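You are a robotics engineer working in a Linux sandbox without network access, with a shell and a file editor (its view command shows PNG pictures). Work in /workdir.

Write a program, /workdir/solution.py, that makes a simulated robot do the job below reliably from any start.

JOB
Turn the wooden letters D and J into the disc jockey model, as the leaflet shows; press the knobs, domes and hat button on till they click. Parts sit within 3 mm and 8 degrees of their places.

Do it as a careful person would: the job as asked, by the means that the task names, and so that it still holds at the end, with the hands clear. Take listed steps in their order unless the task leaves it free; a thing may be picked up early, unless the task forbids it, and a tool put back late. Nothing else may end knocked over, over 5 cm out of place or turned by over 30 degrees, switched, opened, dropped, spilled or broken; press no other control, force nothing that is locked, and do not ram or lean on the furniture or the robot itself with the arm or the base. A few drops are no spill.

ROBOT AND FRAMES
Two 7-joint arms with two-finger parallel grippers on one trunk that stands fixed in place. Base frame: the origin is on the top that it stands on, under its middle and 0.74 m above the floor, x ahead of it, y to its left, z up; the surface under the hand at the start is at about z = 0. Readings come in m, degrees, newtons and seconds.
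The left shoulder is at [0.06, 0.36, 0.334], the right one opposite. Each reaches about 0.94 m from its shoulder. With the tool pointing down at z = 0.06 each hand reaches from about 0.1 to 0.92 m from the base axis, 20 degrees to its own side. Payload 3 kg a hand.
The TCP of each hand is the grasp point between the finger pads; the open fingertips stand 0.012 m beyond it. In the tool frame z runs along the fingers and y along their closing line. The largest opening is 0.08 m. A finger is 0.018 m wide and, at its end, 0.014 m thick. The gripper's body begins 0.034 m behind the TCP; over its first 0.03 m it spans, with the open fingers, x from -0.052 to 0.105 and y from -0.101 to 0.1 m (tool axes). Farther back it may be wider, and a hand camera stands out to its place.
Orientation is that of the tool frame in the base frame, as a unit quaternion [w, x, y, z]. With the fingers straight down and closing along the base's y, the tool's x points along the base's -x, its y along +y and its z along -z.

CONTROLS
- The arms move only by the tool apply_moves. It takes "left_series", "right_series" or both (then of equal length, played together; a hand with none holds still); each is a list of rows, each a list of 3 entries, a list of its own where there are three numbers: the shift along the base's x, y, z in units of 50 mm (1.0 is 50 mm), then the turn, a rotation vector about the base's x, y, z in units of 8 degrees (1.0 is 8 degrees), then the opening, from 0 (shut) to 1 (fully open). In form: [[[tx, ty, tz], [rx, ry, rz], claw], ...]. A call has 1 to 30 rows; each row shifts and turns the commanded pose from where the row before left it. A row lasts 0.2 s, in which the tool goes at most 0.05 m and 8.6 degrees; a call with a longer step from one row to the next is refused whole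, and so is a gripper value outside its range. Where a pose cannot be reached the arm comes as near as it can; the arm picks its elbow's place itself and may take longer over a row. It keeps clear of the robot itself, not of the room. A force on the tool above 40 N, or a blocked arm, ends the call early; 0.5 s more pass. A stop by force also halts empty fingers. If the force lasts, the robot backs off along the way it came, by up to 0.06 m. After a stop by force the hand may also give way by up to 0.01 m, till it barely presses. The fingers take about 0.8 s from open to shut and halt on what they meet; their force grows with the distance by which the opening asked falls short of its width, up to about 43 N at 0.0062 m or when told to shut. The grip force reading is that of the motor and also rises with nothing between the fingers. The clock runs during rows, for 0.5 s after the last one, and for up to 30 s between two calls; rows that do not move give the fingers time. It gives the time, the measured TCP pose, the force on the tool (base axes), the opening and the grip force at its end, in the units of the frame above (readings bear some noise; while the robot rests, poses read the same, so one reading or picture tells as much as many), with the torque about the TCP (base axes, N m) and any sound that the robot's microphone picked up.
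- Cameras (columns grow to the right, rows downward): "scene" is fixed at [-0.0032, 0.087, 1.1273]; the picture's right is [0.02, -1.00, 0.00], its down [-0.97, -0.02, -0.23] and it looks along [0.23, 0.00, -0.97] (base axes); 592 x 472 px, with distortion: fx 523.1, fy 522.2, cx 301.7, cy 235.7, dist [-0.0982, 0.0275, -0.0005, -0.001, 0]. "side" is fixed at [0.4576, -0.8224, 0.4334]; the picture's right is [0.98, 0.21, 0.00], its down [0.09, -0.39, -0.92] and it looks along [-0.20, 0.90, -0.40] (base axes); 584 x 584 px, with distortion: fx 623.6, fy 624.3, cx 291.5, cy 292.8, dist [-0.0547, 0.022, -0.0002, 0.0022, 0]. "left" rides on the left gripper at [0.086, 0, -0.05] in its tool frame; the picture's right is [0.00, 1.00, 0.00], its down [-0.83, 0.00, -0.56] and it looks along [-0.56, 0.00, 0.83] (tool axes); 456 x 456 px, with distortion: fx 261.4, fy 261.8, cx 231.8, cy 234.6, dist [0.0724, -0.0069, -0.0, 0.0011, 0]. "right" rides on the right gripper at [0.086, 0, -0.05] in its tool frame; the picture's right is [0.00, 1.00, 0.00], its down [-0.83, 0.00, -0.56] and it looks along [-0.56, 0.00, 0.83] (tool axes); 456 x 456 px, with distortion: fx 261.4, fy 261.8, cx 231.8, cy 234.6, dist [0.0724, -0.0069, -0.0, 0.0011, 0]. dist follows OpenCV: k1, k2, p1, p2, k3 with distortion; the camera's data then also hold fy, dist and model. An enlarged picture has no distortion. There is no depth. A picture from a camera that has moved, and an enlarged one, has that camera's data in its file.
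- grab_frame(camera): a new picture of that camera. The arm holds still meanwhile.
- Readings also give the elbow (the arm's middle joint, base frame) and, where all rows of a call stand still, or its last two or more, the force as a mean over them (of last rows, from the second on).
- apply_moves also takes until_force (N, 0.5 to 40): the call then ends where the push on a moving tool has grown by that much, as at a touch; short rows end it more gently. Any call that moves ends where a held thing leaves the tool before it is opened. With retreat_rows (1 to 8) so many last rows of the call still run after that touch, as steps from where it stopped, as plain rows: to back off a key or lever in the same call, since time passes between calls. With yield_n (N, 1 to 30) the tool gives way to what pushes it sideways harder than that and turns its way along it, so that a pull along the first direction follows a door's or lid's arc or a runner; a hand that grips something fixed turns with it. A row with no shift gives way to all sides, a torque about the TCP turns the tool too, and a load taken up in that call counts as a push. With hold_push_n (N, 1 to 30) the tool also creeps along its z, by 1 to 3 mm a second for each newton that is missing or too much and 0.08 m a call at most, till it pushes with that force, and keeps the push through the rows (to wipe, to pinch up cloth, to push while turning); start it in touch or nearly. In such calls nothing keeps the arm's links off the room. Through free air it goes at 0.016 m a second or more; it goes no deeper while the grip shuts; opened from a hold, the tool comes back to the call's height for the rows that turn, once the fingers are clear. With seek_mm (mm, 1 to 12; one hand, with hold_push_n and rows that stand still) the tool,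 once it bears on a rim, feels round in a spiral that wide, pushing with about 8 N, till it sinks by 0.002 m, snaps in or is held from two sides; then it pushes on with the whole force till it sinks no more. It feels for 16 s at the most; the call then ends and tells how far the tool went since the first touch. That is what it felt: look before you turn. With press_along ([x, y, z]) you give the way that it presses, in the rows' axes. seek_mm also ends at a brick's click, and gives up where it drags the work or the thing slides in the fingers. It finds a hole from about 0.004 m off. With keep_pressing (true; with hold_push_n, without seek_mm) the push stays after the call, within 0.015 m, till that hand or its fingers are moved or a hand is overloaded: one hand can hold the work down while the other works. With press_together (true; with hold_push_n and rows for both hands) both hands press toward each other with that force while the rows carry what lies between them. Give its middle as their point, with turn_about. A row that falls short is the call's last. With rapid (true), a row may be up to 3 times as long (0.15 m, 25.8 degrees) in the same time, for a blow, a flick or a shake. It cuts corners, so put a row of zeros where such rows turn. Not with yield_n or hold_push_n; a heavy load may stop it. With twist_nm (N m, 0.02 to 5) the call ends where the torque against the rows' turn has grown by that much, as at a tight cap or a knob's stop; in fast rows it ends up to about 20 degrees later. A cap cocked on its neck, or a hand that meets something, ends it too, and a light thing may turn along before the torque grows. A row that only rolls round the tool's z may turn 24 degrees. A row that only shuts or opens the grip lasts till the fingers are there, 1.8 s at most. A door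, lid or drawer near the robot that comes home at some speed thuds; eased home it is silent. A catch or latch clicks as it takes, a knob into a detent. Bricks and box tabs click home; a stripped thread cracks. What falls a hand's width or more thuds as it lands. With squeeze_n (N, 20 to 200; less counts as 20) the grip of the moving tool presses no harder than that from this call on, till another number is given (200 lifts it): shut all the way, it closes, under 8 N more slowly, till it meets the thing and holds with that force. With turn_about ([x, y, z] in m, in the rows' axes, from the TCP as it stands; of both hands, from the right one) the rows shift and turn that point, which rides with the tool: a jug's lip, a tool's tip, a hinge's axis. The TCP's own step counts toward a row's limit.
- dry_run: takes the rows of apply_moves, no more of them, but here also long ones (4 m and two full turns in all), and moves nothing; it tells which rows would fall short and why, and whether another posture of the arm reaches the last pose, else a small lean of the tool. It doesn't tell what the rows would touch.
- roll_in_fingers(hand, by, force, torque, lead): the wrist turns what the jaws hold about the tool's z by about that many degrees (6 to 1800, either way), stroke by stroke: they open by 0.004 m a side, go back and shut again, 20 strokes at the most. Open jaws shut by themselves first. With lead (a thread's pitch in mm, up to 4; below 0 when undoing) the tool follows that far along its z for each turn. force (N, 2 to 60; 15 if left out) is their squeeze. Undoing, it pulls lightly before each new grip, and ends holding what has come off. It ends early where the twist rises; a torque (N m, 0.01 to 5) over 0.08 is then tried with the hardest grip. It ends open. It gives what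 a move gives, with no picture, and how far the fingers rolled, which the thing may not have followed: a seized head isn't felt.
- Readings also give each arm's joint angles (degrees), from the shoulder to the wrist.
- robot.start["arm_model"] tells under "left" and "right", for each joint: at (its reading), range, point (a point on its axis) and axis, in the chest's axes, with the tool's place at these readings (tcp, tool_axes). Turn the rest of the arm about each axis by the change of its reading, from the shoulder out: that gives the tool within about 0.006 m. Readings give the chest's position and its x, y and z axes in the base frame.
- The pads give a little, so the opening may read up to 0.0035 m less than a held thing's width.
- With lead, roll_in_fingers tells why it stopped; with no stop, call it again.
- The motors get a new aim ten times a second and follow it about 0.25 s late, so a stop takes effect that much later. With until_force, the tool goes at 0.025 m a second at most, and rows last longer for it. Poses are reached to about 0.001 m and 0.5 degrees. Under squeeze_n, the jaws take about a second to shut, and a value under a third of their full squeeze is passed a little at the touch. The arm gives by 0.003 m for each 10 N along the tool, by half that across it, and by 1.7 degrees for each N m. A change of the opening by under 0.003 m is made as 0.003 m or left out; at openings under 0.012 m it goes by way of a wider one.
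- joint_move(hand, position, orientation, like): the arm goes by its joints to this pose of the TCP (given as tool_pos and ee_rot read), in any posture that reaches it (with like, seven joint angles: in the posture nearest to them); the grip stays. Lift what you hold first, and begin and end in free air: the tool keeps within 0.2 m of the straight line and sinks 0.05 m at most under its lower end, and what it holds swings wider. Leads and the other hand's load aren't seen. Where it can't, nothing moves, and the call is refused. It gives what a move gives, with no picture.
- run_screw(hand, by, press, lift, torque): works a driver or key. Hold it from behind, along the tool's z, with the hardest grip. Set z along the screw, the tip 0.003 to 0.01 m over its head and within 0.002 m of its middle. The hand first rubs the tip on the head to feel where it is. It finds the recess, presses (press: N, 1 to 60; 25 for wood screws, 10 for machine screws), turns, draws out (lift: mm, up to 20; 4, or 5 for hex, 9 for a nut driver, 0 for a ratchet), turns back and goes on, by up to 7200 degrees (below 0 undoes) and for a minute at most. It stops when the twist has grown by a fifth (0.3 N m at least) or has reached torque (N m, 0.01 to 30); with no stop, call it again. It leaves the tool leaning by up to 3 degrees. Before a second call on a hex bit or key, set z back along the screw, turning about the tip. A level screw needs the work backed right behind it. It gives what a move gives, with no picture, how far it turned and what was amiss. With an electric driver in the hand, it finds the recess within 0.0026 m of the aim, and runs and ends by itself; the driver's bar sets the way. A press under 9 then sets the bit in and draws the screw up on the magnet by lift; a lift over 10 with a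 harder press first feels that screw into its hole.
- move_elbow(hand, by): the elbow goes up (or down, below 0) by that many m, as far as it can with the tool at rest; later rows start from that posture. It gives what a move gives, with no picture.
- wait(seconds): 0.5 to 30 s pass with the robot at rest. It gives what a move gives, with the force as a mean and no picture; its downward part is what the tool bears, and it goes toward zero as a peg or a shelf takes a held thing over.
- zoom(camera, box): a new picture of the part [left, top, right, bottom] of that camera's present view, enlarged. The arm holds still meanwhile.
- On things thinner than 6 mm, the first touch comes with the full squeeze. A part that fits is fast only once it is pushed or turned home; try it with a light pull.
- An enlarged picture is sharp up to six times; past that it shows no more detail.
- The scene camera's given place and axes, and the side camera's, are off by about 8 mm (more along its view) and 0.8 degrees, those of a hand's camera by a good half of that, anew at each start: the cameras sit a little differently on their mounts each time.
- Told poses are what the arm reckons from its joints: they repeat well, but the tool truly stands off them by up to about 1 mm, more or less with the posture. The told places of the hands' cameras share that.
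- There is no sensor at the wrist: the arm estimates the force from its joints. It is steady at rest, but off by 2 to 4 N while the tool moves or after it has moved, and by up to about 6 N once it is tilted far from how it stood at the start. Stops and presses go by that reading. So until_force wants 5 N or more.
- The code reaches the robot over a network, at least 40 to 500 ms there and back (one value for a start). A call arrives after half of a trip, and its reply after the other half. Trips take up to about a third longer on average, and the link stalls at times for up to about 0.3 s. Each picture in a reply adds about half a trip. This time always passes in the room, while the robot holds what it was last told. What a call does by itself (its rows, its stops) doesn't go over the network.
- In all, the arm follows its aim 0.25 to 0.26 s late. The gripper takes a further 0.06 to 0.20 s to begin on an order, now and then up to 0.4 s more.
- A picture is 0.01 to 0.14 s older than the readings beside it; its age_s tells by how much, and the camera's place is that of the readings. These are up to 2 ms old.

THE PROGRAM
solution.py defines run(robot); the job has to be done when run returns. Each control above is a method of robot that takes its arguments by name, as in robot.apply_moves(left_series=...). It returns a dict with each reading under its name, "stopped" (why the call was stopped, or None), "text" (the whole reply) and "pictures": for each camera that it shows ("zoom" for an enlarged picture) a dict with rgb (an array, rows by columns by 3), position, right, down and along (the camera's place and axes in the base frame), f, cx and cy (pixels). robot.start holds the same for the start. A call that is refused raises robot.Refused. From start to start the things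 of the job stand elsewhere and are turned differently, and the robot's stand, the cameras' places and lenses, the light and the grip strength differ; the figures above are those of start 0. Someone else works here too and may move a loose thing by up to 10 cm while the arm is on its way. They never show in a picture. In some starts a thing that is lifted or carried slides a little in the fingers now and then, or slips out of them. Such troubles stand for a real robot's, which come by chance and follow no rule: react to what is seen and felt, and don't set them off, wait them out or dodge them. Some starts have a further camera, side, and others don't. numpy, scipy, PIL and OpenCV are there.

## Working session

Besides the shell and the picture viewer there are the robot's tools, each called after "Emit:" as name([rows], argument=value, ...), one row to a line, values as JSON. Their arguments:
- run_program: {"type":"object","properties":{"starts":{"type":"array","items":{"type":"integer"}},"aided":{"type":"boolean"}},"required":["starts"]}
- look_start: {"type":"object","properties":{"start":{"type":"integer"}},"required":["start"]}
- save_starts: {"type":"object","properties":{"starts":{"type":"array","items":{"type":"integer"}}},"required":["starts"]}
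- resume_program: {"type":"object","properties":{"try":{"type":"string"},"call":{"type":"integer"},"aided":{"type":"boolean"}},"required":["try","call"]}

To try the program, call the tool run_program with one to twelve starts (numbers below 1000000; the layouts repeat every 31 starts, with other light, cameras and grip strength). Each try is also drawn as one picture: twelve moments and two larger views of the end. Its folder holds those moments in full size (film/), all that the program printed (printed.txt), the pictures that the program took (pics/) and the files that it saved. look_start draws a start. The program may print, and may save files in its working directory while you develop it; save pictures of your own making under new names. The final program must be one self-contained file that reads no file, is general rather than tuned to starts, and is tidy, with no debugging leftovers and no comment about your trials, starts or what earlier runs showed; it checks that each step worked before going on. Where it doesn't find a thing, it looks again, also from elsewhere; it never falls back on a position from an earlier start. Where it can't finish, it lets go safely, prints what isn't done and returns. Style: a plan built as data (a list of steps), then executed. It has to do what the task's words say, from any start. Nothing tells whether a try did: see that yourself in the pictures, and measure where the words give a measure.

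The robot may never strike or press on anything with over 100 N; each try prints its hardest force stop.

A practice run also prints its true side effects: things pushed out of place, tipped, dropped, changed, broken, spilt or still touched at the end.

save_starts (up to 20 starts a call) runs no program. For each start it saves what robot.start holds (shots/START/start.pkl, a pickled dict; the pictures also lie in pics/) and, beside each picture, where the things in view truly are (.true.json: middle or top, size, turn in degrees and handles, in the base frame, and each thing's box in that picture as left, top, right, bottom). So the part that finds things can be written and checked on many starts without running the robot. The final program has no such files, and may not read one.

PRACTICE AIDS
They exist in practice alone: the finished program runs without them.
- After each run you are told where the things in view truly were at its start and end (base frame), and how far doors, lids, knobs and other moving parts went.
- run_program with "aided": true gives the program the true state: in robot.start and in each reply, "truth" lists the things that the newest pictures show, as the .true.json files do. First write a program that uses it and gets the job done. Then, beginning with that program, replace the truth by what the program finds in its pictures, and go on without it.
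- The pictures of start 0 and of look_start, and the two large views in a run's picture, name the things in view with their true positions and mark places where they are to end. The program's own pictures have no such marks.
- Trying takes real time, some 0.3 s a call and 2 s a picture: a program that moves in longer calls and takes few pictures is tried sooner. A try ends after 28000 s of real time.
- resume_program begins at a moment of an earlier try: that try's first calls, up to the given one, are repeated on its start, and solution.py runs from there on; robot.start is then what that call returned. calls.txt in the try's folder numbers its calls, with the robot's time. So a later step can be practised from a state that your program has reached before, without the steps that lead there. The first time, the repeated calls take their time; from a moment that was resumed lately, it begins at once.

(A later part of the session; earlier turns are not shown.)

Emit:
run_program(starts=[204,208,205,225,229,230,217,224,218,231,213,220])

```text
start 204: the program ran to its end; ended at 1131 s after 741 calls; force stops 0; side effects: none; picture: runs/038_start204/film.png
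truly, at the start (base frame, m): model stage middle [0.345, 0.137, 0.015], turned -95.0 degrees; toy speaker middle [0.514, 0.521, 0.035], turned 105.0 degrees; desk leg middle [0.283, 0.625, 0.031], turned 99.0 degrees; toy record middle [0.327, 0.324, 0.011], turned 154.0 degrees; toy speaker middle [0.418, 0.366, 0.041], turned 66.0 degrees; desk leg middle [0.372, 0.44, 0.037], turned -90.0 degrees; toy record middle [0.146, 0.521, 0.005], turned 145.0 degrees; desk top middle [0.305, 0.452, 0.015], turned -90.0 degrees; mixer block middle [0.29, 0.57, 0.011], turned -73.0 degrees; trouser block middle [0.372, -0.066, 0.034], turned -52.0 degrees; shirt block middle [0.278, -0.223, 0.03], turned 149.0 degrees; reaching arm middle [0.153, -0.22, 0.006], turned 172.0 degrees; raised arm middle [0.438, -0.01, 0.008], turned -158.0 degrees; j-shaped head middle [0.1, 0.007, 0.031], turned -122.0 degrees; d-shaped hat middle [0.303, -0.105, 0.031], turned 107.0 degrees; toy headphones middle [0.456, -0.13, 0.017], turned -9.0 degrees
truly, at the end (base frame, m): model stage middle [0.344, 0.139, 0.015], turned -95.0 degrees; toy speaker middle [0.365, 0.04, 0.053], turned -95.0 degrees; desk leg middle [0.306, 0.185, 0.049], turned 51.0 degrees; toy record middle [0.306, 0.185, 0.073], turned 128.0 degrees; toy speaker middle [0.383, 0.232, 0.053], turned -95.0 degrees; desk leg middle [0.298, 0.1, 0.049], turned 147.0 degrees; toy record middle [0.298, 0.1, 0.073], turned 54.0 degrees; desk top middle [0.302, 0.143, 0.067], turned 85.0 degrees; mixer block middle [0.302, 0.143, 0.079], turned 85.0 degrees; trouser block middle [0.368, 0.137, 0.046], turned -95.0 degrees; shirt block middle [0.368, 0.137, 0.088], turned -94.0 degrees; reaching arm middle [0.348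, 0.172, 0.093], turned -94.0 degrees; raised arm middle [0.366, 0.097, 0.11], turned -94.0 degrees; j-shaped head middle [0.368, 0.137, 0.134], turned -94.0 degrees; d-shaped hat middle [0.368, 0.137, 0.182], turned 85.0 degrees; toy headphones middle [0.369, 0.137, 0.164], turned -95.0 degrees
The disc jockey model is complete.

start 208: the program ran to its end; ended at 1378 s after 847 calls; force stops 0; side effects: none; picture: runs/038_start208/film.png
truly, at the start (base frame, m): model stage middle [0.353, -0.17, 0.015], turned -90.0 degrees; toy speaker middle [0.203, 0.307, 0.035], turned -63.0 degrees; desk leg middle [0.208, -0.092, 0.031], turned -29.0 degrees; toy record middle [0.305, 0.295, 0.005], turned -1.0 degrees; toy speaker middle [0.311, 0.008, 0.041], turned -115.0 degrees; desk leg middle [0.392, 0.135, 0.037], turned 78.0 degrees; toy record middle [0.419, 0.315, 0.005], turned 136.0 degrees; desk top middle [0.305, 0.152, 0.015], turned -90.0 degrees; mixer block middle [0.407, 0.198, 0.017], turned -46.0 degrees; trouser block middle [0.225, -0.338, 0.034], turned 50.0 degrees; shirt block middle [0.233, -0.486, 0.03], turned -165.0 degrees; reaching arm middle [0.255, -0.535, 0.012], turned -90.0 degrees; raised arm middle [0.301, -0.319, 0.021], turned 88.0 degrees; j-shaped head middle [0.546, -0.459, 0.031], turned 95.0 degrees; d-shaped hat middle [0.339, -0.404, 0.031], turned 47.0 degrees; toy headphones middle [0.377, -0.508, 0.017], turned -19.0 degrees
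truly, at the end (base frame, m): model stage middle [0.351, -0.172, 0.015], turned -90.0 degrees; toy speaker middle [0.382, -0.268, 0.053], turned -90.0 degrees; desk leg middle [0.31, -0.215, 0.049], turned -60.0 degrees; toy record middle [0.31, -0.216, 0.073], turned 52.0 degrees; toy speaker middle [0.381, -0.075, 0.053], turned -90.0 degrees; desk leg middle [0.309, -0.129, 0.049], turned 126.0 degrees; toy record middle [0.309, -0.13, 0.073], turned 159.0 degrees; desk top middle [0.309, -0.173, 0.067], turned -90.0 degrees; mixer block middle [0.309, -0.173, 0.079], turned -90.0 degrees; trouser block middle [0.375, -0.172, 0.046], turned 91.0 degrees; shirt block middle [0.376, -0.172, 0.088], turned -90.0 degrees; reaching arm middle [0.353, -0.138, 0.093], turned -90.0 degrees; raised arm middle [0.376, -0.211, 0.11], turned -90.0 degrees; j-shaped head middle [0.376, -0.172, 0.134], turned -90.0 degrees; d-shaped hat middle [0.376, -0.172, 0.182], turned 90.0 degrees; toy headphones middle [0.376, -0.172, 0.164], turned 90.0 degrees
The disc jockey model is complete.

start 205: the program ran to its end; ended at 1604 s after 918 calls; force stops 0; side effects: none; picture: runs/038_start205/film.png
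truly, at the start (base frame, m): model stage middle [0.335, -0.196, 0.015], turned 20.0 degrees; toy speaker middle [0.423, 0.217, 0.041], turned 60.0 degrees; desk leg middle [0.415, -0.05, 0.031], turned 177.0 degrees; toy record middle [0.531, 0.25, 0.005], turned -144.0 degrees; toy speaker middle [0.44, 0.025, 0.041], turned -90.0 degrees; desk leg middle [0.365, 0.148, 0.037], turned -85.0 degrees; toy record middle [0.522, 0.142, 0.005], turned 39.0 degrees; desk top middle [0.305, 0.152, 0.015], turned -90.0 degrees; mixer block middle [0.237, 0.284, 0.011], turned 158.0 degrees; trouser block middle [0.556, -0.503, 0.028], turned 134.0 degrees; shirt block middle [0.24, -0.455, 0.03], turned -90.0 degrees; reaching arm middle [0.256, -0.535, 0.012], turned -90.0 degrees; raised arm middle [0.47, -0.339, 0.025], turned 83.0 degrees; j-shaped head middle [0.47, -0.417, 0.037], turned -152.0 degrees; d-shaped hat middle [0.366, -0.42, 0.031], turned 20.0 degrees; toy headphones middle [0.362, -0.598, 0.025], turned 154.0 degrees
truly, at the end (base frame, m): model stage middle [0.335, -0.196, 0.015], turned 20.0 degrees; toy speaker middle [0.415, -0.135, 0.053], turned 18.0 degrees; desk leg middle [0.309, -0.25, 0.049], turned -155.0 degrees; toy record middle [0.309, -0.249, 0.073], turned 130.0 degrees; toy speaker middle [0.234, -0.2, 0.053], turned 20.0 degrees; desk leg middle [0.389, -0.221, 0.049], turned -36.0 degrees; toy record middle [0.389, -0.22, 0.073], turned 118.0 degrees; desk top middle [0.349, -0.235, 0.067], turned 20.0 degrees; mixer block middle [0.349, -0.235, 0.079], turned -160.0 degrees; trouser block middle [0.327, -0.173, 0.046], turned -161.0 degrees; shirt block middle [0.327, -0.173, 0.088], turned 18.0 degrees; reaching arm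 middle [0.302, -0.206, 0.093], turned 18.0 degrees; raised arm middle [0.365, -0.161, 0.11], turned 18.0 degrees; j-shaped head middle [0.327, -0.173, 0.134], turned 20.0 degrees; d-shaped hat middle [0.327, -0.174, 0.182], turned -160.0 degrees; toy headphones middle [0.327, -0.174, 0.164], turned -160.0 degrees
right record: a part has slipped out of the left hand
shirt: a part has slipped out of the right hand
The disc jockey model is complete.

start 225: the program ran to its end; ended at 2016 s after 1123 calls; force stops 0; side effects: none; picture: runs/038_start225/film.png
truly, at the start (base frame, m): model stage middle [0.319, 0.243, 0.015], turned -88.0 degrees; toy speaker middle [0.265, 0.707, 0.035], turned 70.0 degrees; desk leg middle [0.401, 0.687, 0.031], turned 129.0 degrees; toy record middle [0.197, 0.341, 0.005], turned -1.0 degrees; toy speaker middle [0.57, 0.529, 0.035], turned -124.0 degrees; desk leg middle [0.372, 0.54, 0.037], turned -90.0 degrees; toy record middle [0.411, 0.62, 0.011], turned -105.0 degrees; desk top middle [0.305, 0.552, 0.015], turned -90.0 degrees; mixer block middle [0.191, 0.633, 0.014], turned 80.0 degrees; trouser block middle [0.535, -0.096, 0.012], turned -85.0 degrees; shirt block middle [0.259, -0.076, 0.03], turned -89.0 degrees; reaching arm middle [0.14, -0.125, 0.006], turned 15.0 degrees; raised arm middle [0.088, 0.115, 0.008], turned -82.0 degrees; j-shaped head middle [0.189, 0.153, 0.031], turned -163.0 degrees; d-shaped hat middle [0.298, -0.03, 0.031], turned -97.0 degrees; toy headphones middle [0.381, -0.214, 0.029], turned 157.0 degrees
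truly, at the end (base frame, m): model stage middle [0.319, 0.243, 0.015], turned -88.0 degrees; toy speaker middle [0.353, 0.149, 0.053], turned -89.0 degrees; desk leg middle [0.279, 0.199, 0.049], turned 47.0 degrees; toy record middle [0.276, 0.285, 0.073], turned -51.0 degrees; toy speaker middle [0.346, 0.34, 0.053], turned -87.0 degrees; desk leg middle [0.276, 0.285, 0.049], turned -137.0 degrees; toy record middle [0.279, 0.199, 0.073], turned 148.0 degrees; desk top middle [0.278, 0.242, 0.067], turned 92.0 degrees; mixer block middle [0.278, 0.241, 0.079], turned -88.0 degrees; trouser block middle [0.343, 0.244, 0.046], turned 93.0 degrees; shirt block middle [0.343, 0.244, 0.088], turned 94.0 degrees; reaching arm middle [0.318, 0.276, 0.093], turned -86.0 degrees; raised arm middle [0.346, 0.204, 0.11], turned -86.0 degrees; j-shaped head middle [0.343, 0.244, 0.134], turned -87.0 degrees; d-shaped hat middle [0.343, 0.244, 0.182], turned -87.0 degrees; toy headphones middle [0.343, 0.244, 0.164], turned 93.0 degrees
mixer: the left arm finds no way there
trousers: a part has slipped out of the left hand
left speaker: the part is not where it was
The disc jockey model is complete.

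start 229: the program ran to its end; ended at 1798 s after 1048 calls; force stops 0; side effects: none; picture: runs/038_start229/film.png
truly, at the start (base frame, m): model stage middle [0.289, 0.072, 0.015], turned -88.0 degrees; toy speaker middle [0.518, 0.431, 0.035], turned 66.0 degrees; desk leg middle [0.407, 0.36, 0.037], turned 106.0 degrees; toy record middle [0.173, 0.433, 0.011], turned 170.0 degrees; toy speaker middle [0.15, 0.178, 0.035], turned -94.0 degrees; desk leg middle [0.322, 0.39, 0.037], turned -90.0 degrees; toy record middle [0.477, 0.513, 0.005], turned -119.0 degrees; desk top middle [0.255, 0.402, 0.015], turned -90.0 degrees; mixer block middle [0.126, 0.541, 0.011], turned 5.0 degrees; trouser block middle [0.092, -0.075, 0.028], turned -34.0 degrees; shirt block middle [0.2, -0.273, 0.03], turned -1.0 degrees; reaching arm middle [0.214, -0.33, 0.01], turned 71.0 degrees; raised arm middle [0.52, -0.206, 0.008], turned -172.0 degrees; j-shaped head middle [0.289, -0.286, 0.037], turned 168.0 degrees; d-shaped hat middle [0.249, -0.164, 0.031], turned -50.0 degrees; toy headphones middle [0.391, -0.279, 0.037], turned 142.0 degrees
truly, at the end (base frame, m): model stage middle [0.289, 0.072, 0.015], turned -88.0 degrees; toy speaker middle [0.316, 0.169, 0.053], turned -88.0 degrees; desk leg middle [0.246, 0.114, 0.049], turned 50.0 degrees; toy record middle [0.248, 0.028, 0.073], turned 79.0 degrees; toy speaker middle [0.323, -0.023, 0.053], turned -88.0 degrees; desk leg middle [0.248, 0.028, 0.049], turned -104.0 degrees; toy record middle [0.246, 0.114, 0.073], turned 35.0 degrees; desk top middle [0.247, 0.07, 0.067], turned 92.0 degrees; mixer block middle [0.247, 0.07, 0.079], turned -89.0 degrees; trouser block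 middle [0.313, 0.073, 0.046], turned -88.0 degrees; shirt block middle [0.313, 0.073, 0.088], turned 93.0 degrees; reaching arm middle [0.289, 0.106, 0.093], turned -87.0 degrees; raised arm middle [0.315, 0.033, 0.11], turned -87.0 degrees; j-shaped head middle [0.313, 0.073, 0.134], turned -88.0 degrees; d-shaped hat middle [0.313, 0.073, 0.182], turned -88.0 degrees; toy headphones middle [0.313, 0.073, 0.164], turned -88.0 degrees
desk top: the part is not where it was
left record: the left arm finds no way there
reaching arm: the left hand met something
reaching arm: the left hand met something
reaching arm: the left hand met something
The disc jockey model is complete.

start 230: the program ran to its end; ended at 1848 s after 974 calls; force stops 0; side effects: none; picture: runs/038_start230/film.png
truly, at the start (base frame, m): model stage middle [0.339, 0.121, 0.015], turned 172.0 degrees; toy speaker middle [0.486, 0.471, 0.039], turned -88.0 degrees; desk leg middle [0.46, 0.529, 0.031], turned -58.0 degrees; toy record middle [0.233, 0.364, 0.011], turned 89.0 degrees; toy speaker middle [0.529, 0.333, 0.035], turned -170.0 degrees; desk leg middle [0.386, 0.369, 0.037], turned -134.0 degrees; desk top middle [0.305, 0.402, 0.015], turned -90.0 degrees; mixer block middle [0.44, 0.394, 0.017], turned -27.0 degrees; trouser block middle [0.423, -0.016, 0.028], turned -25.0 degrees; shirt block middle [0.177, -0.28, 0.012], turned 86.0 degrees; reaching arm middle [0.27, -0.286, 0.012], turned -51.0 degrees; raised arm middle [0.332, -0.046, 0.008], turned -130.0 degrees; j-shaped head middle [0.246, -0.03, 0.031], turned 33.0 degrees; d-shaped hat middle [0.357, -0.204, 0.031], turned -94.0 degrees; toy headphones middle [0.513, -0.356, 0.011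], turned -142.0 degrees; mixer knob middle [0.378, 0.556, 0.008], turned -161.0 degrees
truly, at the end (base frame, m): model stage middle [0.338, 0.12, 0.015], turned 172.0 degrees; toy speaker middle [0.429, 0.076, 0.053], turned 172.0 degrees; desk leg middle [0.301, 0.168, 0.049], turned -124.0 degrees; toy record middle [0.386, 0.155, 0.073], turned 39.0 degrees; toy speaker middle [0.239, 0.104, 0.053], turned 171.0 degrees; desk leg middle [0.387, 0.155, 0.049], turned -141.0 degrees; toy record middle [0.301, 0.168, 0.073], turned -177.0 degrees; desk top middle [0.344, 0.161, 0.067], turned -8.0 degrees; mixer block middle [0.344, 0.161, 0.079], turned -8.0 degrees; trouser block middle [0.335, 0.096, 0.046], turned -8.0 degrees; shirt block middle [0.335, 0.096, 0.088], turned -8.0 degrees; reaching arm middle [0.372, 0.114, 0.093], turned 172.0 degrees; raised arm middle [0.295, 0.102, 0.11], turned 172.0 degrees; j-shaped head middle [0.335, 0.096, 0.134], turned 172.0 degrees; d-shaped hat middle [0.335, 0.096, 0.182], turned 172.0 degrees; toy headphones middle [0.336, 0.096, 0.164], turned -7.0 degrees
desk top: a part has slipped out of the right hand
mixer: a part has slipped out of the left hand
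right speaker: the part is not where it was
The disc jockey model is complete.

start 217: the program ran to its end; ended at 2047 s after 1124 calls; force stops 1, the hardest at 40 N; side effects: none; picture: runs/038_start217/film.png
truly, at the start (base frame, m): model stage middle [0.222, 0.082, 0.015], turned -26.0 degrees; toy speaker middle [0.39, 0.457, 0.041], turned 105.0 degrees; desk leg middle [0.283, 0.243, 0.037], turned 120.0 degrees; toy record middle [0.034, 0.499, 0.005], turned 83.0 degrees; toy speaker middle [0.442, 0.349, 0.039], turned -103.0 degrees; desk leg middle [0.321, 0.306, 0.037], turned 165.0 degrees; toy record middle [0.163, 0.524, 0.005], turned -62.0 degrees; desk top middle [0.255, 0.402, 0.015], turned -90.0 degrees; mixer block middle [0.524, 0.419, 0.011], turned 15.0 degrees; trouser block middle [0.413, -0.029, 0.028], turned 65.0 degrees; shirt block middle [0.208, -0.218, 0.03], turned 88.0 degrees; reaching arm middle [0.206, -0.285, 0.012], turned -90.0 degrees; raised arm middle [0.485, -0.145, 0.008], turned -124.0 degrees; j-shaped head middle [0.233, -0.34, 0.031], turned 13.0 degrees; d-shaped hat middle [0.338, -0.216, 0.031], turned 145.0 degrees; toy headphones middle [0.427, -0.324, 0.013], turned -97.0 degrees
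truly, at the end (base frame, m): model stage middle [0.222, 0.081, 0.015], turned -26.0 degrees; toy speaker middle [0.148, 0.15, 0.053], turned -26.0 degrees; desk leg middle [0.165, 0.062, 0.049], turned 131.0 degrees; toy record middle [0.243, 0.025, 0.073], turned -37.0 degrees; toy speaker middle [0.321, 0.067, 0.053], turned -26.0 degrees; desk leg middle [0.243, 0.025, 0.049], turned 168.0 degrees; toy record middle [0.165, 0.062, 0.073], turned -123.0 degrees; desk top middle [0.204, 0.044, 0.067], turned 154.0 degrees; mixer block middle [0.204, 0.044, 0.079], turned 155.0 degrees; trouser block middle [0.232, 0.103, 0.046], turned 155.0 degrees; shirt block middle [0.232, 0.103, 0.088], turned -26.0 degrees; reaching arm middle [0.191, 0.098, 0.093], turned -26.0 degrees; raised arm middle [0.268, 0.086, 0.11], turned -26.0 degrees; j-shaped head middle [0.232, 0.103, 0.134], turned -26.0 degrees; d-shaped hat middle [0.232, 0.103, 0.182], turned -26.0 degrees; toy headphones middle [0.232, 0.103, 0.164], turned 155.0 degrees
hat button: the part is not where it was
The disc jockey model is complete.

start 224: the program ran to its end; ended at 1614 s after 931 calls; force stops 0; side effects: none; picture: runs/038_start224/film.png
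truly, at the start (base frame, m): model stage middle [0.329, -0.079, 0.015], turned -93.0 degrees; toy speaker middle [0.486, 0.43, 0.035], turned -12.0 degrees; desk leg middle [0.542, 0.182, 0.031], turned 56.0 degrees; toy record middle [0.398, 0.402, 0.005], turned -153.0 degrees; toy speaker middle [0.474, 0.045, 0.035], turned -178.0 degrees; desk leg middle [0.372, 0.24, 0.037], turned -90.0 degrees; toy record middle [0.194, 0.021, 0.005], turned -109.0 degrees; desk top middle [0.305, 0.252, 0.015], turned -90.0 degrees; mixer block middle [0.244, 0.106, 0.017], turned -142.0 degrees; trouser block middle [0.469, -0.505, 0.012], turned 167.0 degrees; shirt block middle [0.24, -0.355, 0.03], turned -90.0 degrees; reaching arm middle [0.255, -0.435, 0.012], turned -90.0 degrees; raised arm middle [0.571, -0.312, 0.008], turned 164.0 degrees; j-shaped head middle [0.563, -0.431, 0.031], turned -159.0 degrees; d-shaped hat middle [0.337, -0.355, 0.031], turned 171.0 degrees; toy headphones middle [0.353, -0.305, 0.017], turned -53.0 degrees
truly, at the end (base frame, m): model stage middle [0.329, -0.079, 0.015], turned -93.0 degrees; toy speaker middle [0.363, 0.015, 0.053], turned -93.0 degrees; desk leg middle [0.285, -0.12, 0.049], turned -44.0 degrees; toy record middle [0.285, -0.12, 0.073], turned 173.0 degrees; toy speaker middle [0.355, -0.177, 0.053], turned -93.0 degrees; desk leg middle [0.289, -0.034, 0.049], turned -61.0 degrees; toy record middle [0.289, -0.034, 0.073], turned -176.0 degrees; desk top middle [0.287, -0.077, 0.067], turned -93.0 degrees; mixer block middle [0.287, -0.077, 0.079], turned -93.0 degrees; trouser block middle [0.353, -0.08, 0.046], turned 88.0 degrees; shirt block middle [0.354, -0.08, 0.088], turned 88.0 degrees; reaching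 arm middle [0.332, -0.045, 0.093], turned -92.0 degrees; raised arm middle [0.352, -0.12, 0.11], turned -92.0 degrees; j-shaped head middle [0.354, -0.081, 0.134], turned -92.0 degrees; d-shaped hat middle [0.354, -0.081, 0.182], turned 88.0 degrees; toy headphones middle [0.354, -0.081, 0.164], turned 88.0 degrees
trousers: a part has slipped out of the right hand
The disc jockey model is complete.

start 218: the program ran to its end; ended at 1567 s after 897 calls; force stops 0; side effects: none; picture: runs/038_start218/film.png
truly, at the start (base frame, m): model stage middle [0.34, -0.17, 0.015], turned -90.0 degrees; toy speaker middle [0.488, 0.112, 0.039], turned 118.0 degrees; desk leg middle [0.257, 0.285, 0.031], turned 14.0 degrees; toy record middle [0.333, 0.276, 0.005], turned 0.0 degrees; toy speaker middle [0.316, -0.002, 0.041], turned 119.0 degrees; desk leg middle [0.393, 0.169, 0.037], turned 163.0 degrees; toy record middle [0.427, 0.268, 0.005], turned -69.0 degrees; desk top middle [0.305, 0.152, 0.015], turned -90.0 degrees; mixer block middle [0.076, 0.191, 0.011], turned 32.0 degrees; trouser block middle [0.472, -0.272, 0.028], turned -58.0 degrees; shirt block middle [0.246, -0.41, 0.03], turned 175.0 degrees; reaching arm middle [0.257, -0.524, 0.012], turned -92.0 degrees; raised arm middle [0.219, -0.045, 0.008], turned -174.0 degrees; j-shaped head middle [0.186, -0.245, 0.031], turned -67.0 degrees; d-shaped hat middle [0.392, -0.45, 0.031], turned 138.0 degrees; toy headphones middle [0.367, -0.615, 0.028], turned 4.0 degrees
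truly, at the end (base frame, m): model stage middle [0.339, -0.17, 0.015], turned -90.0 degrees; toy speaker middle [0.37, -0.267, 0.053], turned -90.0 degrees; desk leg middle [0.297, -0.214, 0.049], turned 58.0 degrees; toy record middle [0.297, -0.128, 0.073], turned -99.0 degrees; toy speaker middle [0.368, -0.074, 0.053], turned -90.0 degrees; desk leg middle [0.297, -0.128, 0.049], turned -155.0 degrees; toy record middle [0.297, -0.214, 0.073], turned -4.0 degrees; desk top middle [0.297, -0.171, 0.067], turned -90.0 degrees; mixer block middle [0.297, -0.171, 0.079], turned 90.0 degrees; trouser block middle [0.363, -0.17, 0.046], turned 91.0 degrees; shirt block middle [0.363, -0.17, 0.088], turned -89.0 degrees; reaching arm middle [0.34, -0.136, 0.093], turned -89.0 degrees; raised arm middle [0.364, -0.21, 0.11], turned -89.0 degrees; j-shaped head middle [0.363, -0.17, 0.134], turned -89.0 degrees; d-shaped hat middle [0.364, -0.17, 0.182], turned -89.0 degrees; toy headphones middle [0.364, -0.17, 0.164], turned -89.0 degrees
right speaker: the model is not where it was
The disc jockey model is complete.

start 231: the program ran to its end; ended at 1434 s after 908 calls; force stops 0; side effects: none; picture: runs/038_start231/film.png
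truly, at the start (base frame, m): model stage middle [0.34, 0.13, 0.015], turned -90.0 degrees; toy speaker middle [0.465, 0.521, 0.041], turned 48.0 degrees; desk leg middle [0.432, 0.301, 0.037], turned 9.0 degrees; toy record middle [0.147, 0.564, 0.005], turned -74.0 degrees; toy speaker middle [0.462, 0.223, 0.035], turned -3.0 degrees; desk leg middle [0.388, 0.434, 0.037], turned 59.0 degrees; toy record middle [0.463, 0.363, 0.011], turned -76.0 degrees; desk top middle [0.303, 0.452, 0.015], turned -89.0 degrees; mixer block middle [0.397, 0.599, 0.011], turned 14.0 degrees; trouser block middle [0.474, 0.009, 0.012], turned -3.0 degrees; shirt block middle [0.266, -0.143, 0.03], turned -89.0 degrees; reaching arm middle [0.253, -0.223, 0.012], turned -91.0 degrees; raised arm middle [0.449, -0.079, 0.025], turned 150.0 degrees; j-shaped head middle [0.371, -0.056, 0.037], turned -19.0 degrees; d-shaped hat middle [0.366, -0.137, 0.031], turned 124.0 degrees; toy headphones middle [0.486, -0.171, 0.039], turned -23.0 degrees
truly, at the end (base frame, m): model stage middle [0.339, 0.13, 0.015], turned -90.0 degrees; toy speaker middle [0.369, 0.226, 0.053], turned -90.0 degrees; desk leg middle [0.297, 0.087, 0.049], turned -23.0 degrees; toy record middle [0.297, 0.087, 0.073], turned 146.0 degrees; toy speaker middle [0.369, 0.034, 0.053], turned -90.0 degrees; desk leg middle [0.297, 0.173, 0.049], turned -1.0 degrees; toy record middle [0.297, 0.173, 0.073], turned -35.0 degrees; desk top middle [0.297, 0.13, 0.067], turned 90.0 degrees; mixer block middle [0.297, 0.13, 0.079], turned 90.0 degrees; trouser block middle [0.363, 0.131, 0.046], turned 90.0 degrees; shirt block middle [0.364, 0.131, 0.088], turned -91.0 degrees; reaching arm middle [0.342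, 0.165, 0.093], turned -91.0 degrees; raised arm middle [0.363, 0.091, 0.11], turned -91.0 degrees; j-shaped head middle [0.363, 0.131, 0.134], turned -91.0 degrees; d-shaped hat middle [0.364, 0.131, 0.182], turned 90.0 degrees; toy headphones middle [0.364, 0.131, 0.164], turned 89.0 degrees
left record: the part is not where it was
headphones: the part is not where it was
The disc jockey model is complete.

start 213: the program ran to its end; ended at 1729 s after 996 calls; force stops 0; side effects: none; picture: runs/038_start213/film.png
truly, at the start (base frame, m): model stage middle [0.357, 0.021, 0.015], turned 95.0 degrees; toy speaker middle [0.539, 0.254, 0.035], turned 131.0 degrees; desk leg middle [0.381, 0.469, 0.012], turned -4.0 degrees; toy record middle [0.145, 0.19, 0.005], turned 83.0 degrees; toy speaker middle [0.242, 0.199, 0.041], turned -164.0 degrees; desk leg middle [0.388, 0.321, 0.037], turned -92.0 degrees; toy record middle [0.223, 0.033, 0.005], turned 92.0 degrees; desk top middle [0.305, 0.365, 0.015], turned -99.0 degrees; mixer block middle [0.301, 0.519, 0.011], turned -68.0 degrees; trouser block middle [0.196, -0.148, 0.033], turned 22.0 degrees; shirt block middle [0.243, -0.225, 0.03], turned -103.0 degrees; reaching arm middle [0.255, -0.335, 0.012], turned -90.0 degrees; raised arm middle [0.332, -0.154, 0.025], turned -151.0 degrees; j-shaped head middle [0.37, -0.36, 0.037], turned -101.0 degrees; d-shaped hat middle [0.315, -0.298, 0.031], turned 83.0 degrees; toy headphones middle [0.523, -0.292, 0.011], turned 73.0 degrees
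truly, at the end (base frame, m): model stage middle [0.358, 0.02, 0.015], turned 95.0 degrees; toy speaker middle [0.319, 0.113, 0.053], turned 95.0 degrees; desk leg middle [0.396, 0.066, 0.049], turned -51.0 degrees; toy record middle [0.396, 0.066, 0.073], turned 37.0 degrees; toy speaker middle [0.337, -0.078, 0.053], turned 94.0 degrees; desk leg middle [0.403, -0.019, 0.049], turned -130.0 degrees; toy record middle [0.403, -0.019, 0.073], turned 18.0 degrees; desk top middle [0.4, 0.023, 0.067], turned -85.0 degrees; mixer block middle [0.4, 0.023, 0.079], turned 95.0 degrees; trouser block middle [0.334, 0.018, 0.046], turned 95.0 degrees; shirt block middle [0.334, 0.018, 0.088], turned -84.0 degrees; reaching arm middle [0.36, -0.014, 0.093], turned 96.0 degrees; raised arm middle [0.33, 0.057, 0.11], turned 96.0 degrees; j-shaped head middle [0.334, 0.018, 0.134], turned 96.0 degrees; d-shaped hat middle [0.334, 0.018, 0.182], turned 95.0 degrees; toy headphones middle [0.335, 0.017, 0.164], turned -85.0 degrees
left speaker: a part has slipped out of the right hand
right speaker: a part has slipped out of the right hand
right speaker: a part has slipped out of the right hand
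The disc jockey model is complete.

start 220: the program ran to its end; ended at 1302 s after 806 calls; force stops 0; side effects: none; picture: runs/038_start220/film.png
truly, at the start (base frame, m): model stage middle [0.334, 0.035, 0.015], turned -84.0 degrees; toy speaker middle [0.54, 0.314, 0.035], turned -85.0 degrees; desk leg middle [0.332, 0.504, 0.031], turned 117.0 degrees; toy record middle [0.565, 0.38, 0.005], turned -10.0 degrees; toy speaker middle [0.309, 0.214, 0.041], turned 168.0 degrees; desk leg middle [0.362, 0.271, 0.037], turned -130.0 degrees; toy record middle [0.191, 0.137, 0.005], turned 100.0 degrees; desk top middle [0.305, 0.352, 0.015], turned -90.0 degrees; mixer block middle [0.394, 0.514, 0.011], turned 151.0 degrees; trouser block middle [0.206, -0.049, 0.028], turned -113.0 degrees; shirt block middle [0.238, -0.207, 0.03], turned 164.0 degrees; reaching arm middle [0.256, -0.335, 0.012], turned -90.0 degrees; raised arm middle [0.424, -0.244, 0.025], turned 82.0 degrees; j-shaped head middle [0.421, -0.424, 0.01], turned -12.0 degrees; d-shaped hat middle [0.355, -0.221, 0.031], turned -163.0 degrees; toy headphones middle [0.548, -0.322, 0.011], turned -165.0 degrees
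truly, at the end (base frame, m): model stage middle [0.334, 0.035, 0.015], turned -85.0 degrees; toy speaker middle [0.374, -0.058, 0.053], turned -85.0 degrees; desk leg middle [0.297, -0.012, 0.049], turned 102.0 degrees; toy record middle [0.297, -0.012, 0.073], turned -66.0 degrees; toy speaker middle [0.355, 0.134, 0.053], turned -84.0 degrees; desk leg middle [0.288, 0.074, 0.049], turned -164.0 degrees; toy record middle [0.288, 0.073, 0.073], turned 98.0 degrees; desk top middle [0.292, 0.031, 0.067], turned 96.0 degrees; mixer block middle [0.293, 0.03, 0.079], turned 96.0 degrees; trouser block middle [0.358, 0.037, 0.046], turned 96.0 degrees; shirt block middle [0.358, 0.037, 0.088], turned 95.0 degrees; reaching arm middle [0.333, 0.069, 0.093], turned -85.0 degrees; raised arm middle [0.362, -0.003, 0.11], turned -85.0 degrees; j-shaped head middle [0.359, 0.037, 0.134], turned -85.0 degrees; d-shaped hat middle [0.358, 0.037, 0.182], turned 95.0 degrees; toy headphones middle [0.358, 0.036, 0.164], turned 95.0 degrees
The disc jockey model is complete.
```

```bash
cd /workdir; ls runs/038_start204/film; for d in runs/038_*; do echo "$d clicks: $(grep -E 'push' $d/log.txt | grep -c -E 'snap|click')  $(tail -1 $d/log.txt | cut -c1-80)"; done; python tmp/vs.py 'runs/038*'
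```

```text
00_0s.png
01_38s.png
02_70s.png
03_125s.png
04_196s.png
05_249s.png
06_362s.png
07_447s.png
08_645s.png
09_891s.png
10_987s.png
11_1131s.png
runs/038_start204 clicks: 5  [1131|1952| 217|741] END [] rss 234
runs/038_start205 clicks: 4  [1604|2669| 260|917] END [] rss 236
runs/038_start208 clicks: 5  [1378|2608| 303|845] END [] rss 238
runs/038_start213 clicks: 5  [1729|3023| 480|994] END [] rss 228
runs/038_start217 clicks: 5  [2046|3331| 509|1120] END [] rss 241
runs/038_start218 clicks: 5  [1567|2759| 325|896] END [] rss 239
runs/038_start220 clicks: 5  [1302|2593| 399|802] END [] rss 228
runs/038_start224 clicks: 5  [1614|2807| 421|924] END [] rss 230
runs/038_start225 clicks: 5  [2016|3547| 674|1108] END [] rss 237
runs/038_start229 clicks: 5  [1798|3111| 495|1017] END [] rss 236
runs/038_start230 clicks: 5  [1848|3501| 616|972] END [] rss 231
runs/038_start231 clicks: 5  [1434|2526| 372|907] END [] rss 237
desk leg      n 66 xy [0.3 0.8 1.5] z [-1.   0.2  1.2  2.2] tilt [0.2 0.5 0.8] yaw [0.4 1.3 1.7] share [0.85 0.89 0.96]
desk top      n 33 xy [0.5 0.8 1.2] z [-1.7 -0.3  0.4  1.1] tilt [0.4 0.8 0.9] yaw [0.1 0.3 0.5] share [0.88 0.92 0.97]
record        n248 xy [0.3 0.7 1.2] z [-2.  -0.5  0.2  1. ] tilt [1.2 2.2 4.6] yaw [0.3 0.8 1.7] share [0.7  0.77 0.9 ]
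mixer         n 34 xy [0.4 0.8 1.4] z [-0.6  0.8  1.3  1.6] tilt [0.3 0.9 6.6] yaw [0.2 0.4 0.7] share [0.83 0.93 0.98]
       [ 1.39 -0.57  6.6   0.2   0.83  1.  ] 036_start41
knob          n253 xy [0.4 0.9 1.9] z [-0.7  0.3  1.3  2.5] tilt [1.  2.6 6.6] yaw [0.2 0.8 1.4] share [0.76 0.85 0.93]
       [ 1.92 -0.18  6.61  0.2   0.99  1.  ] 036_start101
       [0.63 2.54 0.64 0.7  0.95 3.  ] 036_start46
       [0.53 2.49 1.8  0.2  0.95 1.  ] 038_start220
trousers      n 38 xy [0.3 1.  4.1] z [-0.   0.6  1.6  1.8] tilt [0.1 0.7 3. ] yaw [0.2 0.6 0.8] share [0.21 0.52 0.96]
       [4.09 1.71 0.2  0.6  0.93 5.  ] 036_start106
shirt         n 37 xy [0.3 0.6 1.7] z [-0.5  0.4  0.7  1.2] tilt [0.2 0.4 0.4] yaw [0.2 0.4 0.4] share [0.43 0.85 0.95]
reaching arm  n104 xy [0.6 1.1 2.7] z [-1.   0.9  1.9  4.6] tilt [4.5 6.3 9.2] yaw [0.5 2.1 4.6] share [0.26 0.78 0.94]
       [0.88 2.88 6.24 0.6  0.9  1.  ] 036_start34
       [ 2.71 -0.56  0.72  4.6   0.26  4.  ] 036_start35
       [1.03 2.87 6.03 0.8  0.77 1.  ] 036_start40
       [0.87 4.64 9.06 0.5  0.97 5.  ] 037_start49
       [0.94 4.22 9.19 0.1  0.95 6.  ] 037_start49
       [0.78 1.91 8.21 2.3  0.42 7.  ] 037_start53
raised arm    n119 xy [0.8 1.4 2.2] z [-1.7  0.5  1.   1.6] tilt [4.5 4.8 5.2] yaw [0.4 2.4 5.6] share [0.77 0.82 0.94]
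J head        n 34 xy [0.4 0.7 1.1] z [-2.4  0.5  1.7  1.9] tilt [0.1 1.5 2. ] yaw [0.1 0.5 0.7] share [0.26 0.91 0.97]
D hat         n 34 xy [0.4 0.7 0.9] z [-1.5  0.2  1.1  1.3] tilt [0.3 0.7 2.1] yaw [0.2 0.6 1. ] share [0.2  0.94 0.98]
headphones    n 37 xy [0.3 1.  1.1] z [-1.1 -0.3  0.4  0.7] tilt [0.2 0.8 1.6] yaw [0.2 0.5 0.6] share [0.2  0.88 0.97]
hat button    n 88 xy [0.5 1.1 2.1] z [-0.4  0.2  1.2  2.1] tilt [0.8 1.5 4.9] yaw [0.3 0.9 1.3] share [0.22 0.8  0.92]
speaker       n 76 xy [0.5 1.3 1.5] z [-0.3  1.2  2.1  2.9] tilt [0.1 0.2 0.7] yaw [0.1 0.4 0.5] share [0.89 0.93 0.97]
       [0.55 2.21 0.1  0.   0.92 3.  ] 036_start40
       [0.91 2.93 0.1  0.   0.96 5.  ] 036_start40
       [1.06 2.36 0.   0.4  0.99 3.  ] 037_start49
dome          n191 xy [0.3 0.6 0.8] z [-0.4  0.8  2.3  3.4] tilt [0.7 2.2 4. ] yaw [0.4 1.3 2.6] share [0.79 0.84 0.89]
       [0.4  2.3  0.32 0.4  0.81 1.  ] 036_start101
       [0.32 2.35 0.57 0.2  0.85 1.  ] 036_start33
       [0.57 2.41 0.92 0.1  0.89 1.  ] 036_start46
       [0.79 2.63 0.78 0.6  0.84 1.  ] 037_start49
       [0.3  3.39 0.1  2.6  0.87 5.  ] 037_start49
       [0.45 2.41 0.41 0.4  0.84 1.  ] 037_start54
       [0.57 2.61 0.54 0.   0.83 1.  ] 037_start55
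       [0.19 2.32 0.3  0.4  0.83 1.  ] 038_start204
       [0.17 2.32 0.72 0.1  0.91 1.  ] 038_start205
       [0.51 2.32 0.45 0.6  0.89 1.  ] 038_start208
       [0.1  2.79 0.71 0.1  0.84 1.  ] 038_start220
```

View /workdir/runs/038_start217/film.png

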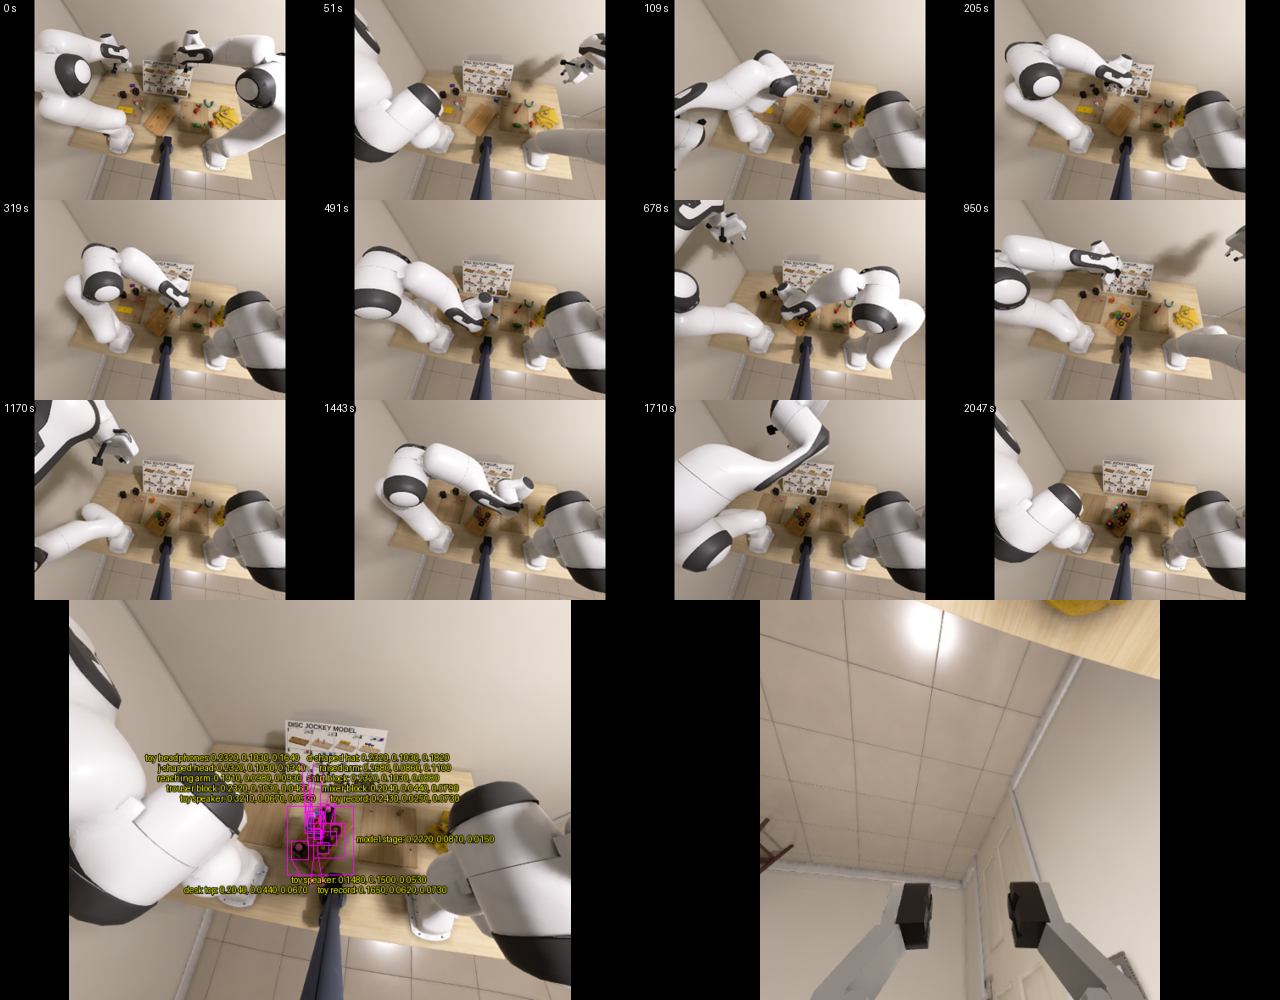

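```bash
cd /workdir; echo 205; grep -E "== |push|wiggle|TROUBLE" runs/038_start205/log.txt | grep -A7 -E "knob|dome|button" | cut -c1-200 | grep -v -E "^--"; echo 217; grep -E "push 3|stopped" runs/038_start217/log.txt | cut -c1-230
```

```text
205
[ 522| 888| 110|288] == rear knob 0
[ 564| 941| 114|314]    push 9 True [ 0.06 -0.66  0.21] mm [ 0.  -0.1 -0.1] deg [-1.1  0.7  0.4] []
[ 565| 946| 114|315]    push 18 False [ 0.3  -0.2  -1.09] mm [-0.2 -0.1 -0.1] deg [-2.5  1.9 11. ] ['heard: snap']
[ 571| 958| 115|320] == front knob 0
[ 602|1002| 117|342]    push 9 False [ 0.47 -0.67  0.27] mm [-0.3 -0.1  0.2] deg [ 0.1 -1.8  8. ] []
[ 605|1014| 117|344]    push 18 False [ 1.1  -1.8   0.07] mm [-0.3 -0.   0.1] deg [ 0.2 -0.8 12.1] []
[ 611|1026| 117|349] == front knob 1
[ 622|1044| 119|357]    push 31 False [ 1.11 -2.78 -0.46] mm [-0.6 -0.1 -0.2] deg [-0.8 -1.3 16.8] []
[ 626|1056| 119|359]    push 37 False [ 0.91 -2.98 -0.96] mm [-0.8 -0.4 -0.1] deg [ 0.6 -0.8 20.7] []
[ 631|1068| 119|365] == trousers 0
[ 677|1138| 125|391]    push 9 True [-0.18 -0.36  0.96] mm [ 0.2 -0.  -0.1] deg [ 0.5 -0.6 -0.2] []
[ 682|1146| 125|395] == shirt 0
[ 720|1213| 141|409] TROUBLE shirt Setback('a part has slipped out of the right hand') 
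[ 720|1213| 141|409] == shirt 1
[1249|2088| 218|704] == hat button 0
[1284|2140| 222|728]    push 9 True [ 0.63  0.   -0.19] mm [0.6 0.  0.1] deg [0.2 0.7 2.2] ['heard: snap']
[1290|2149| 222|732] == left speaker 0
[1339|2232| 233|757]    push 9 True [ 0.16 -0.44  1.8 ] mm [0.1 0.1 0.1] deg [1.4 1.5 0.4] []
[1366|2258| 236|773] == right speaker 0
[1406|2317| 238|796]    push 9 True [-0.22 -0.3   0.98] mm [ 0.1 -0.1 -0.1] deg [ 1.2 -0.6  0.5] []
[1426|2340| 239|808] == left dome 0
[1474|2412| 250|834]    push 9 True [-0.63 -0.32  1.56] mm [ 0.2 -0.   0.1] deg [0.1 2.1 1.5] []
[1476|2425| 250|835]    push 18 True [ 0.4  -0.5   1.56] mm [0. 0. 0.] deg [0.3 1.7 0.3] []
[1481|2434| 250|839] == left dome 1
[1492|2455| 251|847]    push 31 False [ 0.39 -2.49  2.02] mm [-0.5 -0.2  0.2] deg [-1.7  6.8 25.3] ['heard: snap']
[1498|2471| 251|853] == right dome 0
[1535|2523| 254|880]    push 9 True [ 0.63 -0.55  6.64] mm [ 0.3  0.2 -0.4] deg [ 0.4  2.3 -1.6] []
[1542|2563| 254|881]    wiggle [-0.1   0.9  -0.09] [ 0.7  1.6 -1.4]
[1544|2581| 254|883]    push 9 True [ 0.1  -0.3   2.04] mm [0. 0. 0.] deg [0.1 1.1 0.2] []
[1546|2594| 254|884]    push 18 True [-0.1  -0.    2.04] mm [-0.1 -0.2 -0.1] deg [0.8 0.7 2.2] []
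[1552|2604| 254|888] == right dome 1
[1573|2634| 255|900]    push 31 True [1.06 0.62 2.14] mm [ 0.2 -0.3  0. ] deg [ 0.  -1.1  2.6] ['heard: snap']
217
[ 567| 979| 122|325]    push 31 True [ 1.06 -0.92  0.08] mm [-0.1  0.2  0.2] deg [-1.8  1.4  4. ] ['head pan, tilt: [8.7, 60.8]', 'heard: snap']
[ 631|1076| 129|371]    push 31 True [0.41 0.82 1.58] mm [-0.4 -0.4  0.3] deg [-0.5  0.7  1.9] ['head pan, tilt: [8.7, 60.8]', 'heard: snap']
[1070|1763| 246|614]    stopped left stopped in row 6 (left hand): the force on the tool passed its limit at 40 N (the readings are from after the stop); the commanded pose is now the measured one [ 0.453 -0.132  0.025] [-1.5 -0.2
[2022|3301| 505|1106]    push 31 True [ 0.08 -0.46  1.55] mm [-0.3 -0.4 -0.2] deg [-1.  -1.2  3.4] ['head pan, tilt: [8.7, 60.8]', 'heard: snap', 'stops so far: 1, the hardest at 40 N']
```

```bash
cd /workdir; awk '/== reaching arm 0/,/== raised arm 0/' runs/038_start229/log.txt | grep -v -E "watch|load" | cut -c1-250
```

```text
[ 822|1457| 207|483] == reaching arm 0
[ 822|1515| 244|483] take HEAD(289,-286,35.4)y168 left cost 3.85 w 20 lean 15 15 aside
[ 863|1556| 244|493]    miss [-0.81 -0.06 -0.3 ] mm [ 0.1 -0.1  0.1] deg width 19.2 force 35 [ 1.8  0.2 -0.7]
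[ 880|1583| 246|502]    push 5 True [1.01 0.16 0.13] mm [0.1 0.1 0. ] deg [1.9 0.6 1.2] []
[ 884|1586| 246|505] == reaching arm 1
[ 884|1586| 246|505] review [0.383 0.443 0.   ]
[ 894|1597| 248|511]    examine HEAD(382,443,37.0)y-120 views 3 share 0.88 colour 0.91 rival 0.54
[ 894|1649| 276|511] take REACHIN(215,-329,10.0)y71^14 left cost 4.98 w 12 lean 5 15 
[ 945|1684| 277|522]    stopped left stopped in row 8 (left hand): the force on the tool changed by as much as was asked; the commanded pose now lies on the row's line, as far along as the tool got [ 0.241 -0.346  0.019] [2.6 1.4 1.9] [-1.07  1.03 -0
[ 945|1684| 277|522] TROUBLE reaching arm Setback('the left hand met something') 
[ 945|1684| 277|522] == reaching arm 2
[ 949|1687| 277|525] review [ 0.241 -0.346  0.   ]
[ 972|1717| 281|534]    examine REACHIN(360,-456,59.4)y101^83 views 3 share 0.51 colour 0.40 rival 0.99
[ 972|1722| 283|534]    examine REACHIN(215,-330,10.2)y71^14 views 3 share 0.93 colour 0.96 rival 0.53
[ 972|1846| 311|534] take REACHIN(215,-330,10.2)y71^14 left cost 6.17 w 12 lean 2 15 
[1013|1880| 313|538]    refused joint_move it found no way there; nothing moved
[1024|1893| 313|548] TROUBLE reaching arm Setback('the left hand met something') 
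[1024|1893| 313|548] == reaching arm 3
[1028|1904| 313|551] review [ 0.242 -0.344  0.   ]
[1046|1928| 317|560]    examine REACHIN(353,-432,19.7)y-78^93 views 3 share 0.55 colour 0.41 rival 0.99
[1046|1931| 318|560]    examine REACHIN(215,-330,10.2)y71^14 views 3 share 0.89 colour 0.96 rival 0.59
[1046|2043| 363|560] take REACHIN(215,-330,10.2)y71^14 left cost 7.10 w 12 lean 5 15 
[1098|2076| 364|571] TROUBLE reaching arm Setback('the left hand met something') 
[1098|2076| 364|571] == reaching arm 4
[1102|2079| 364|574] review [ 0.237 -0.345  0.   ]
[1121|2102| 367|585]    examine REACHIN(214,-330,9.6)y72^13 views 3 share 0.91 colour 0.95 rival 0.46
[1121|2170| 395|585] take REACHIN(214,-330,9.6)y72^13 left cost 7.74 w 12 lean 11 21 
[1168|2202| 396|592]    refused joint_move it found no way there; nothing moved
[1182|2214| 397|604]    miss [0.42 0.14 0.27] mm [ 0.   0.3 -0.2] deg width 10.1 force 35 [1.3 0.9 2.6]
[1203|2248| 399|619]    push 9 False [ 0.37  0.21 -4.24] mm [-0.1  0.3 -0. ] deg [0.5 1.1 2.8] []
[1208|2258| 399|624]    verify reaching arm [ 0.01 -0.89  1.81] mm [ 1.2 -3.8 -0.7] deg views 1 share 0.93 of 74 colour 0.96 rival 0.10
[1208|2258| 399|624] == reaching arm 5
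[1226|2277| 401|635]    push 9 True [ 0.49  0.09 -0.38] mm [-0.2  0.3 -0.1] deg [1.9 2.1 1.9] []
[1231|2283| 401|640]    verify reaching arm [0.58 0.   1.21] mm [-0.4 -4.7  0.4] deg views 1 share 0.98 of 134 colour 0.97 rival 0.48
[1231|2283| 401|640] == raised arm 0
```

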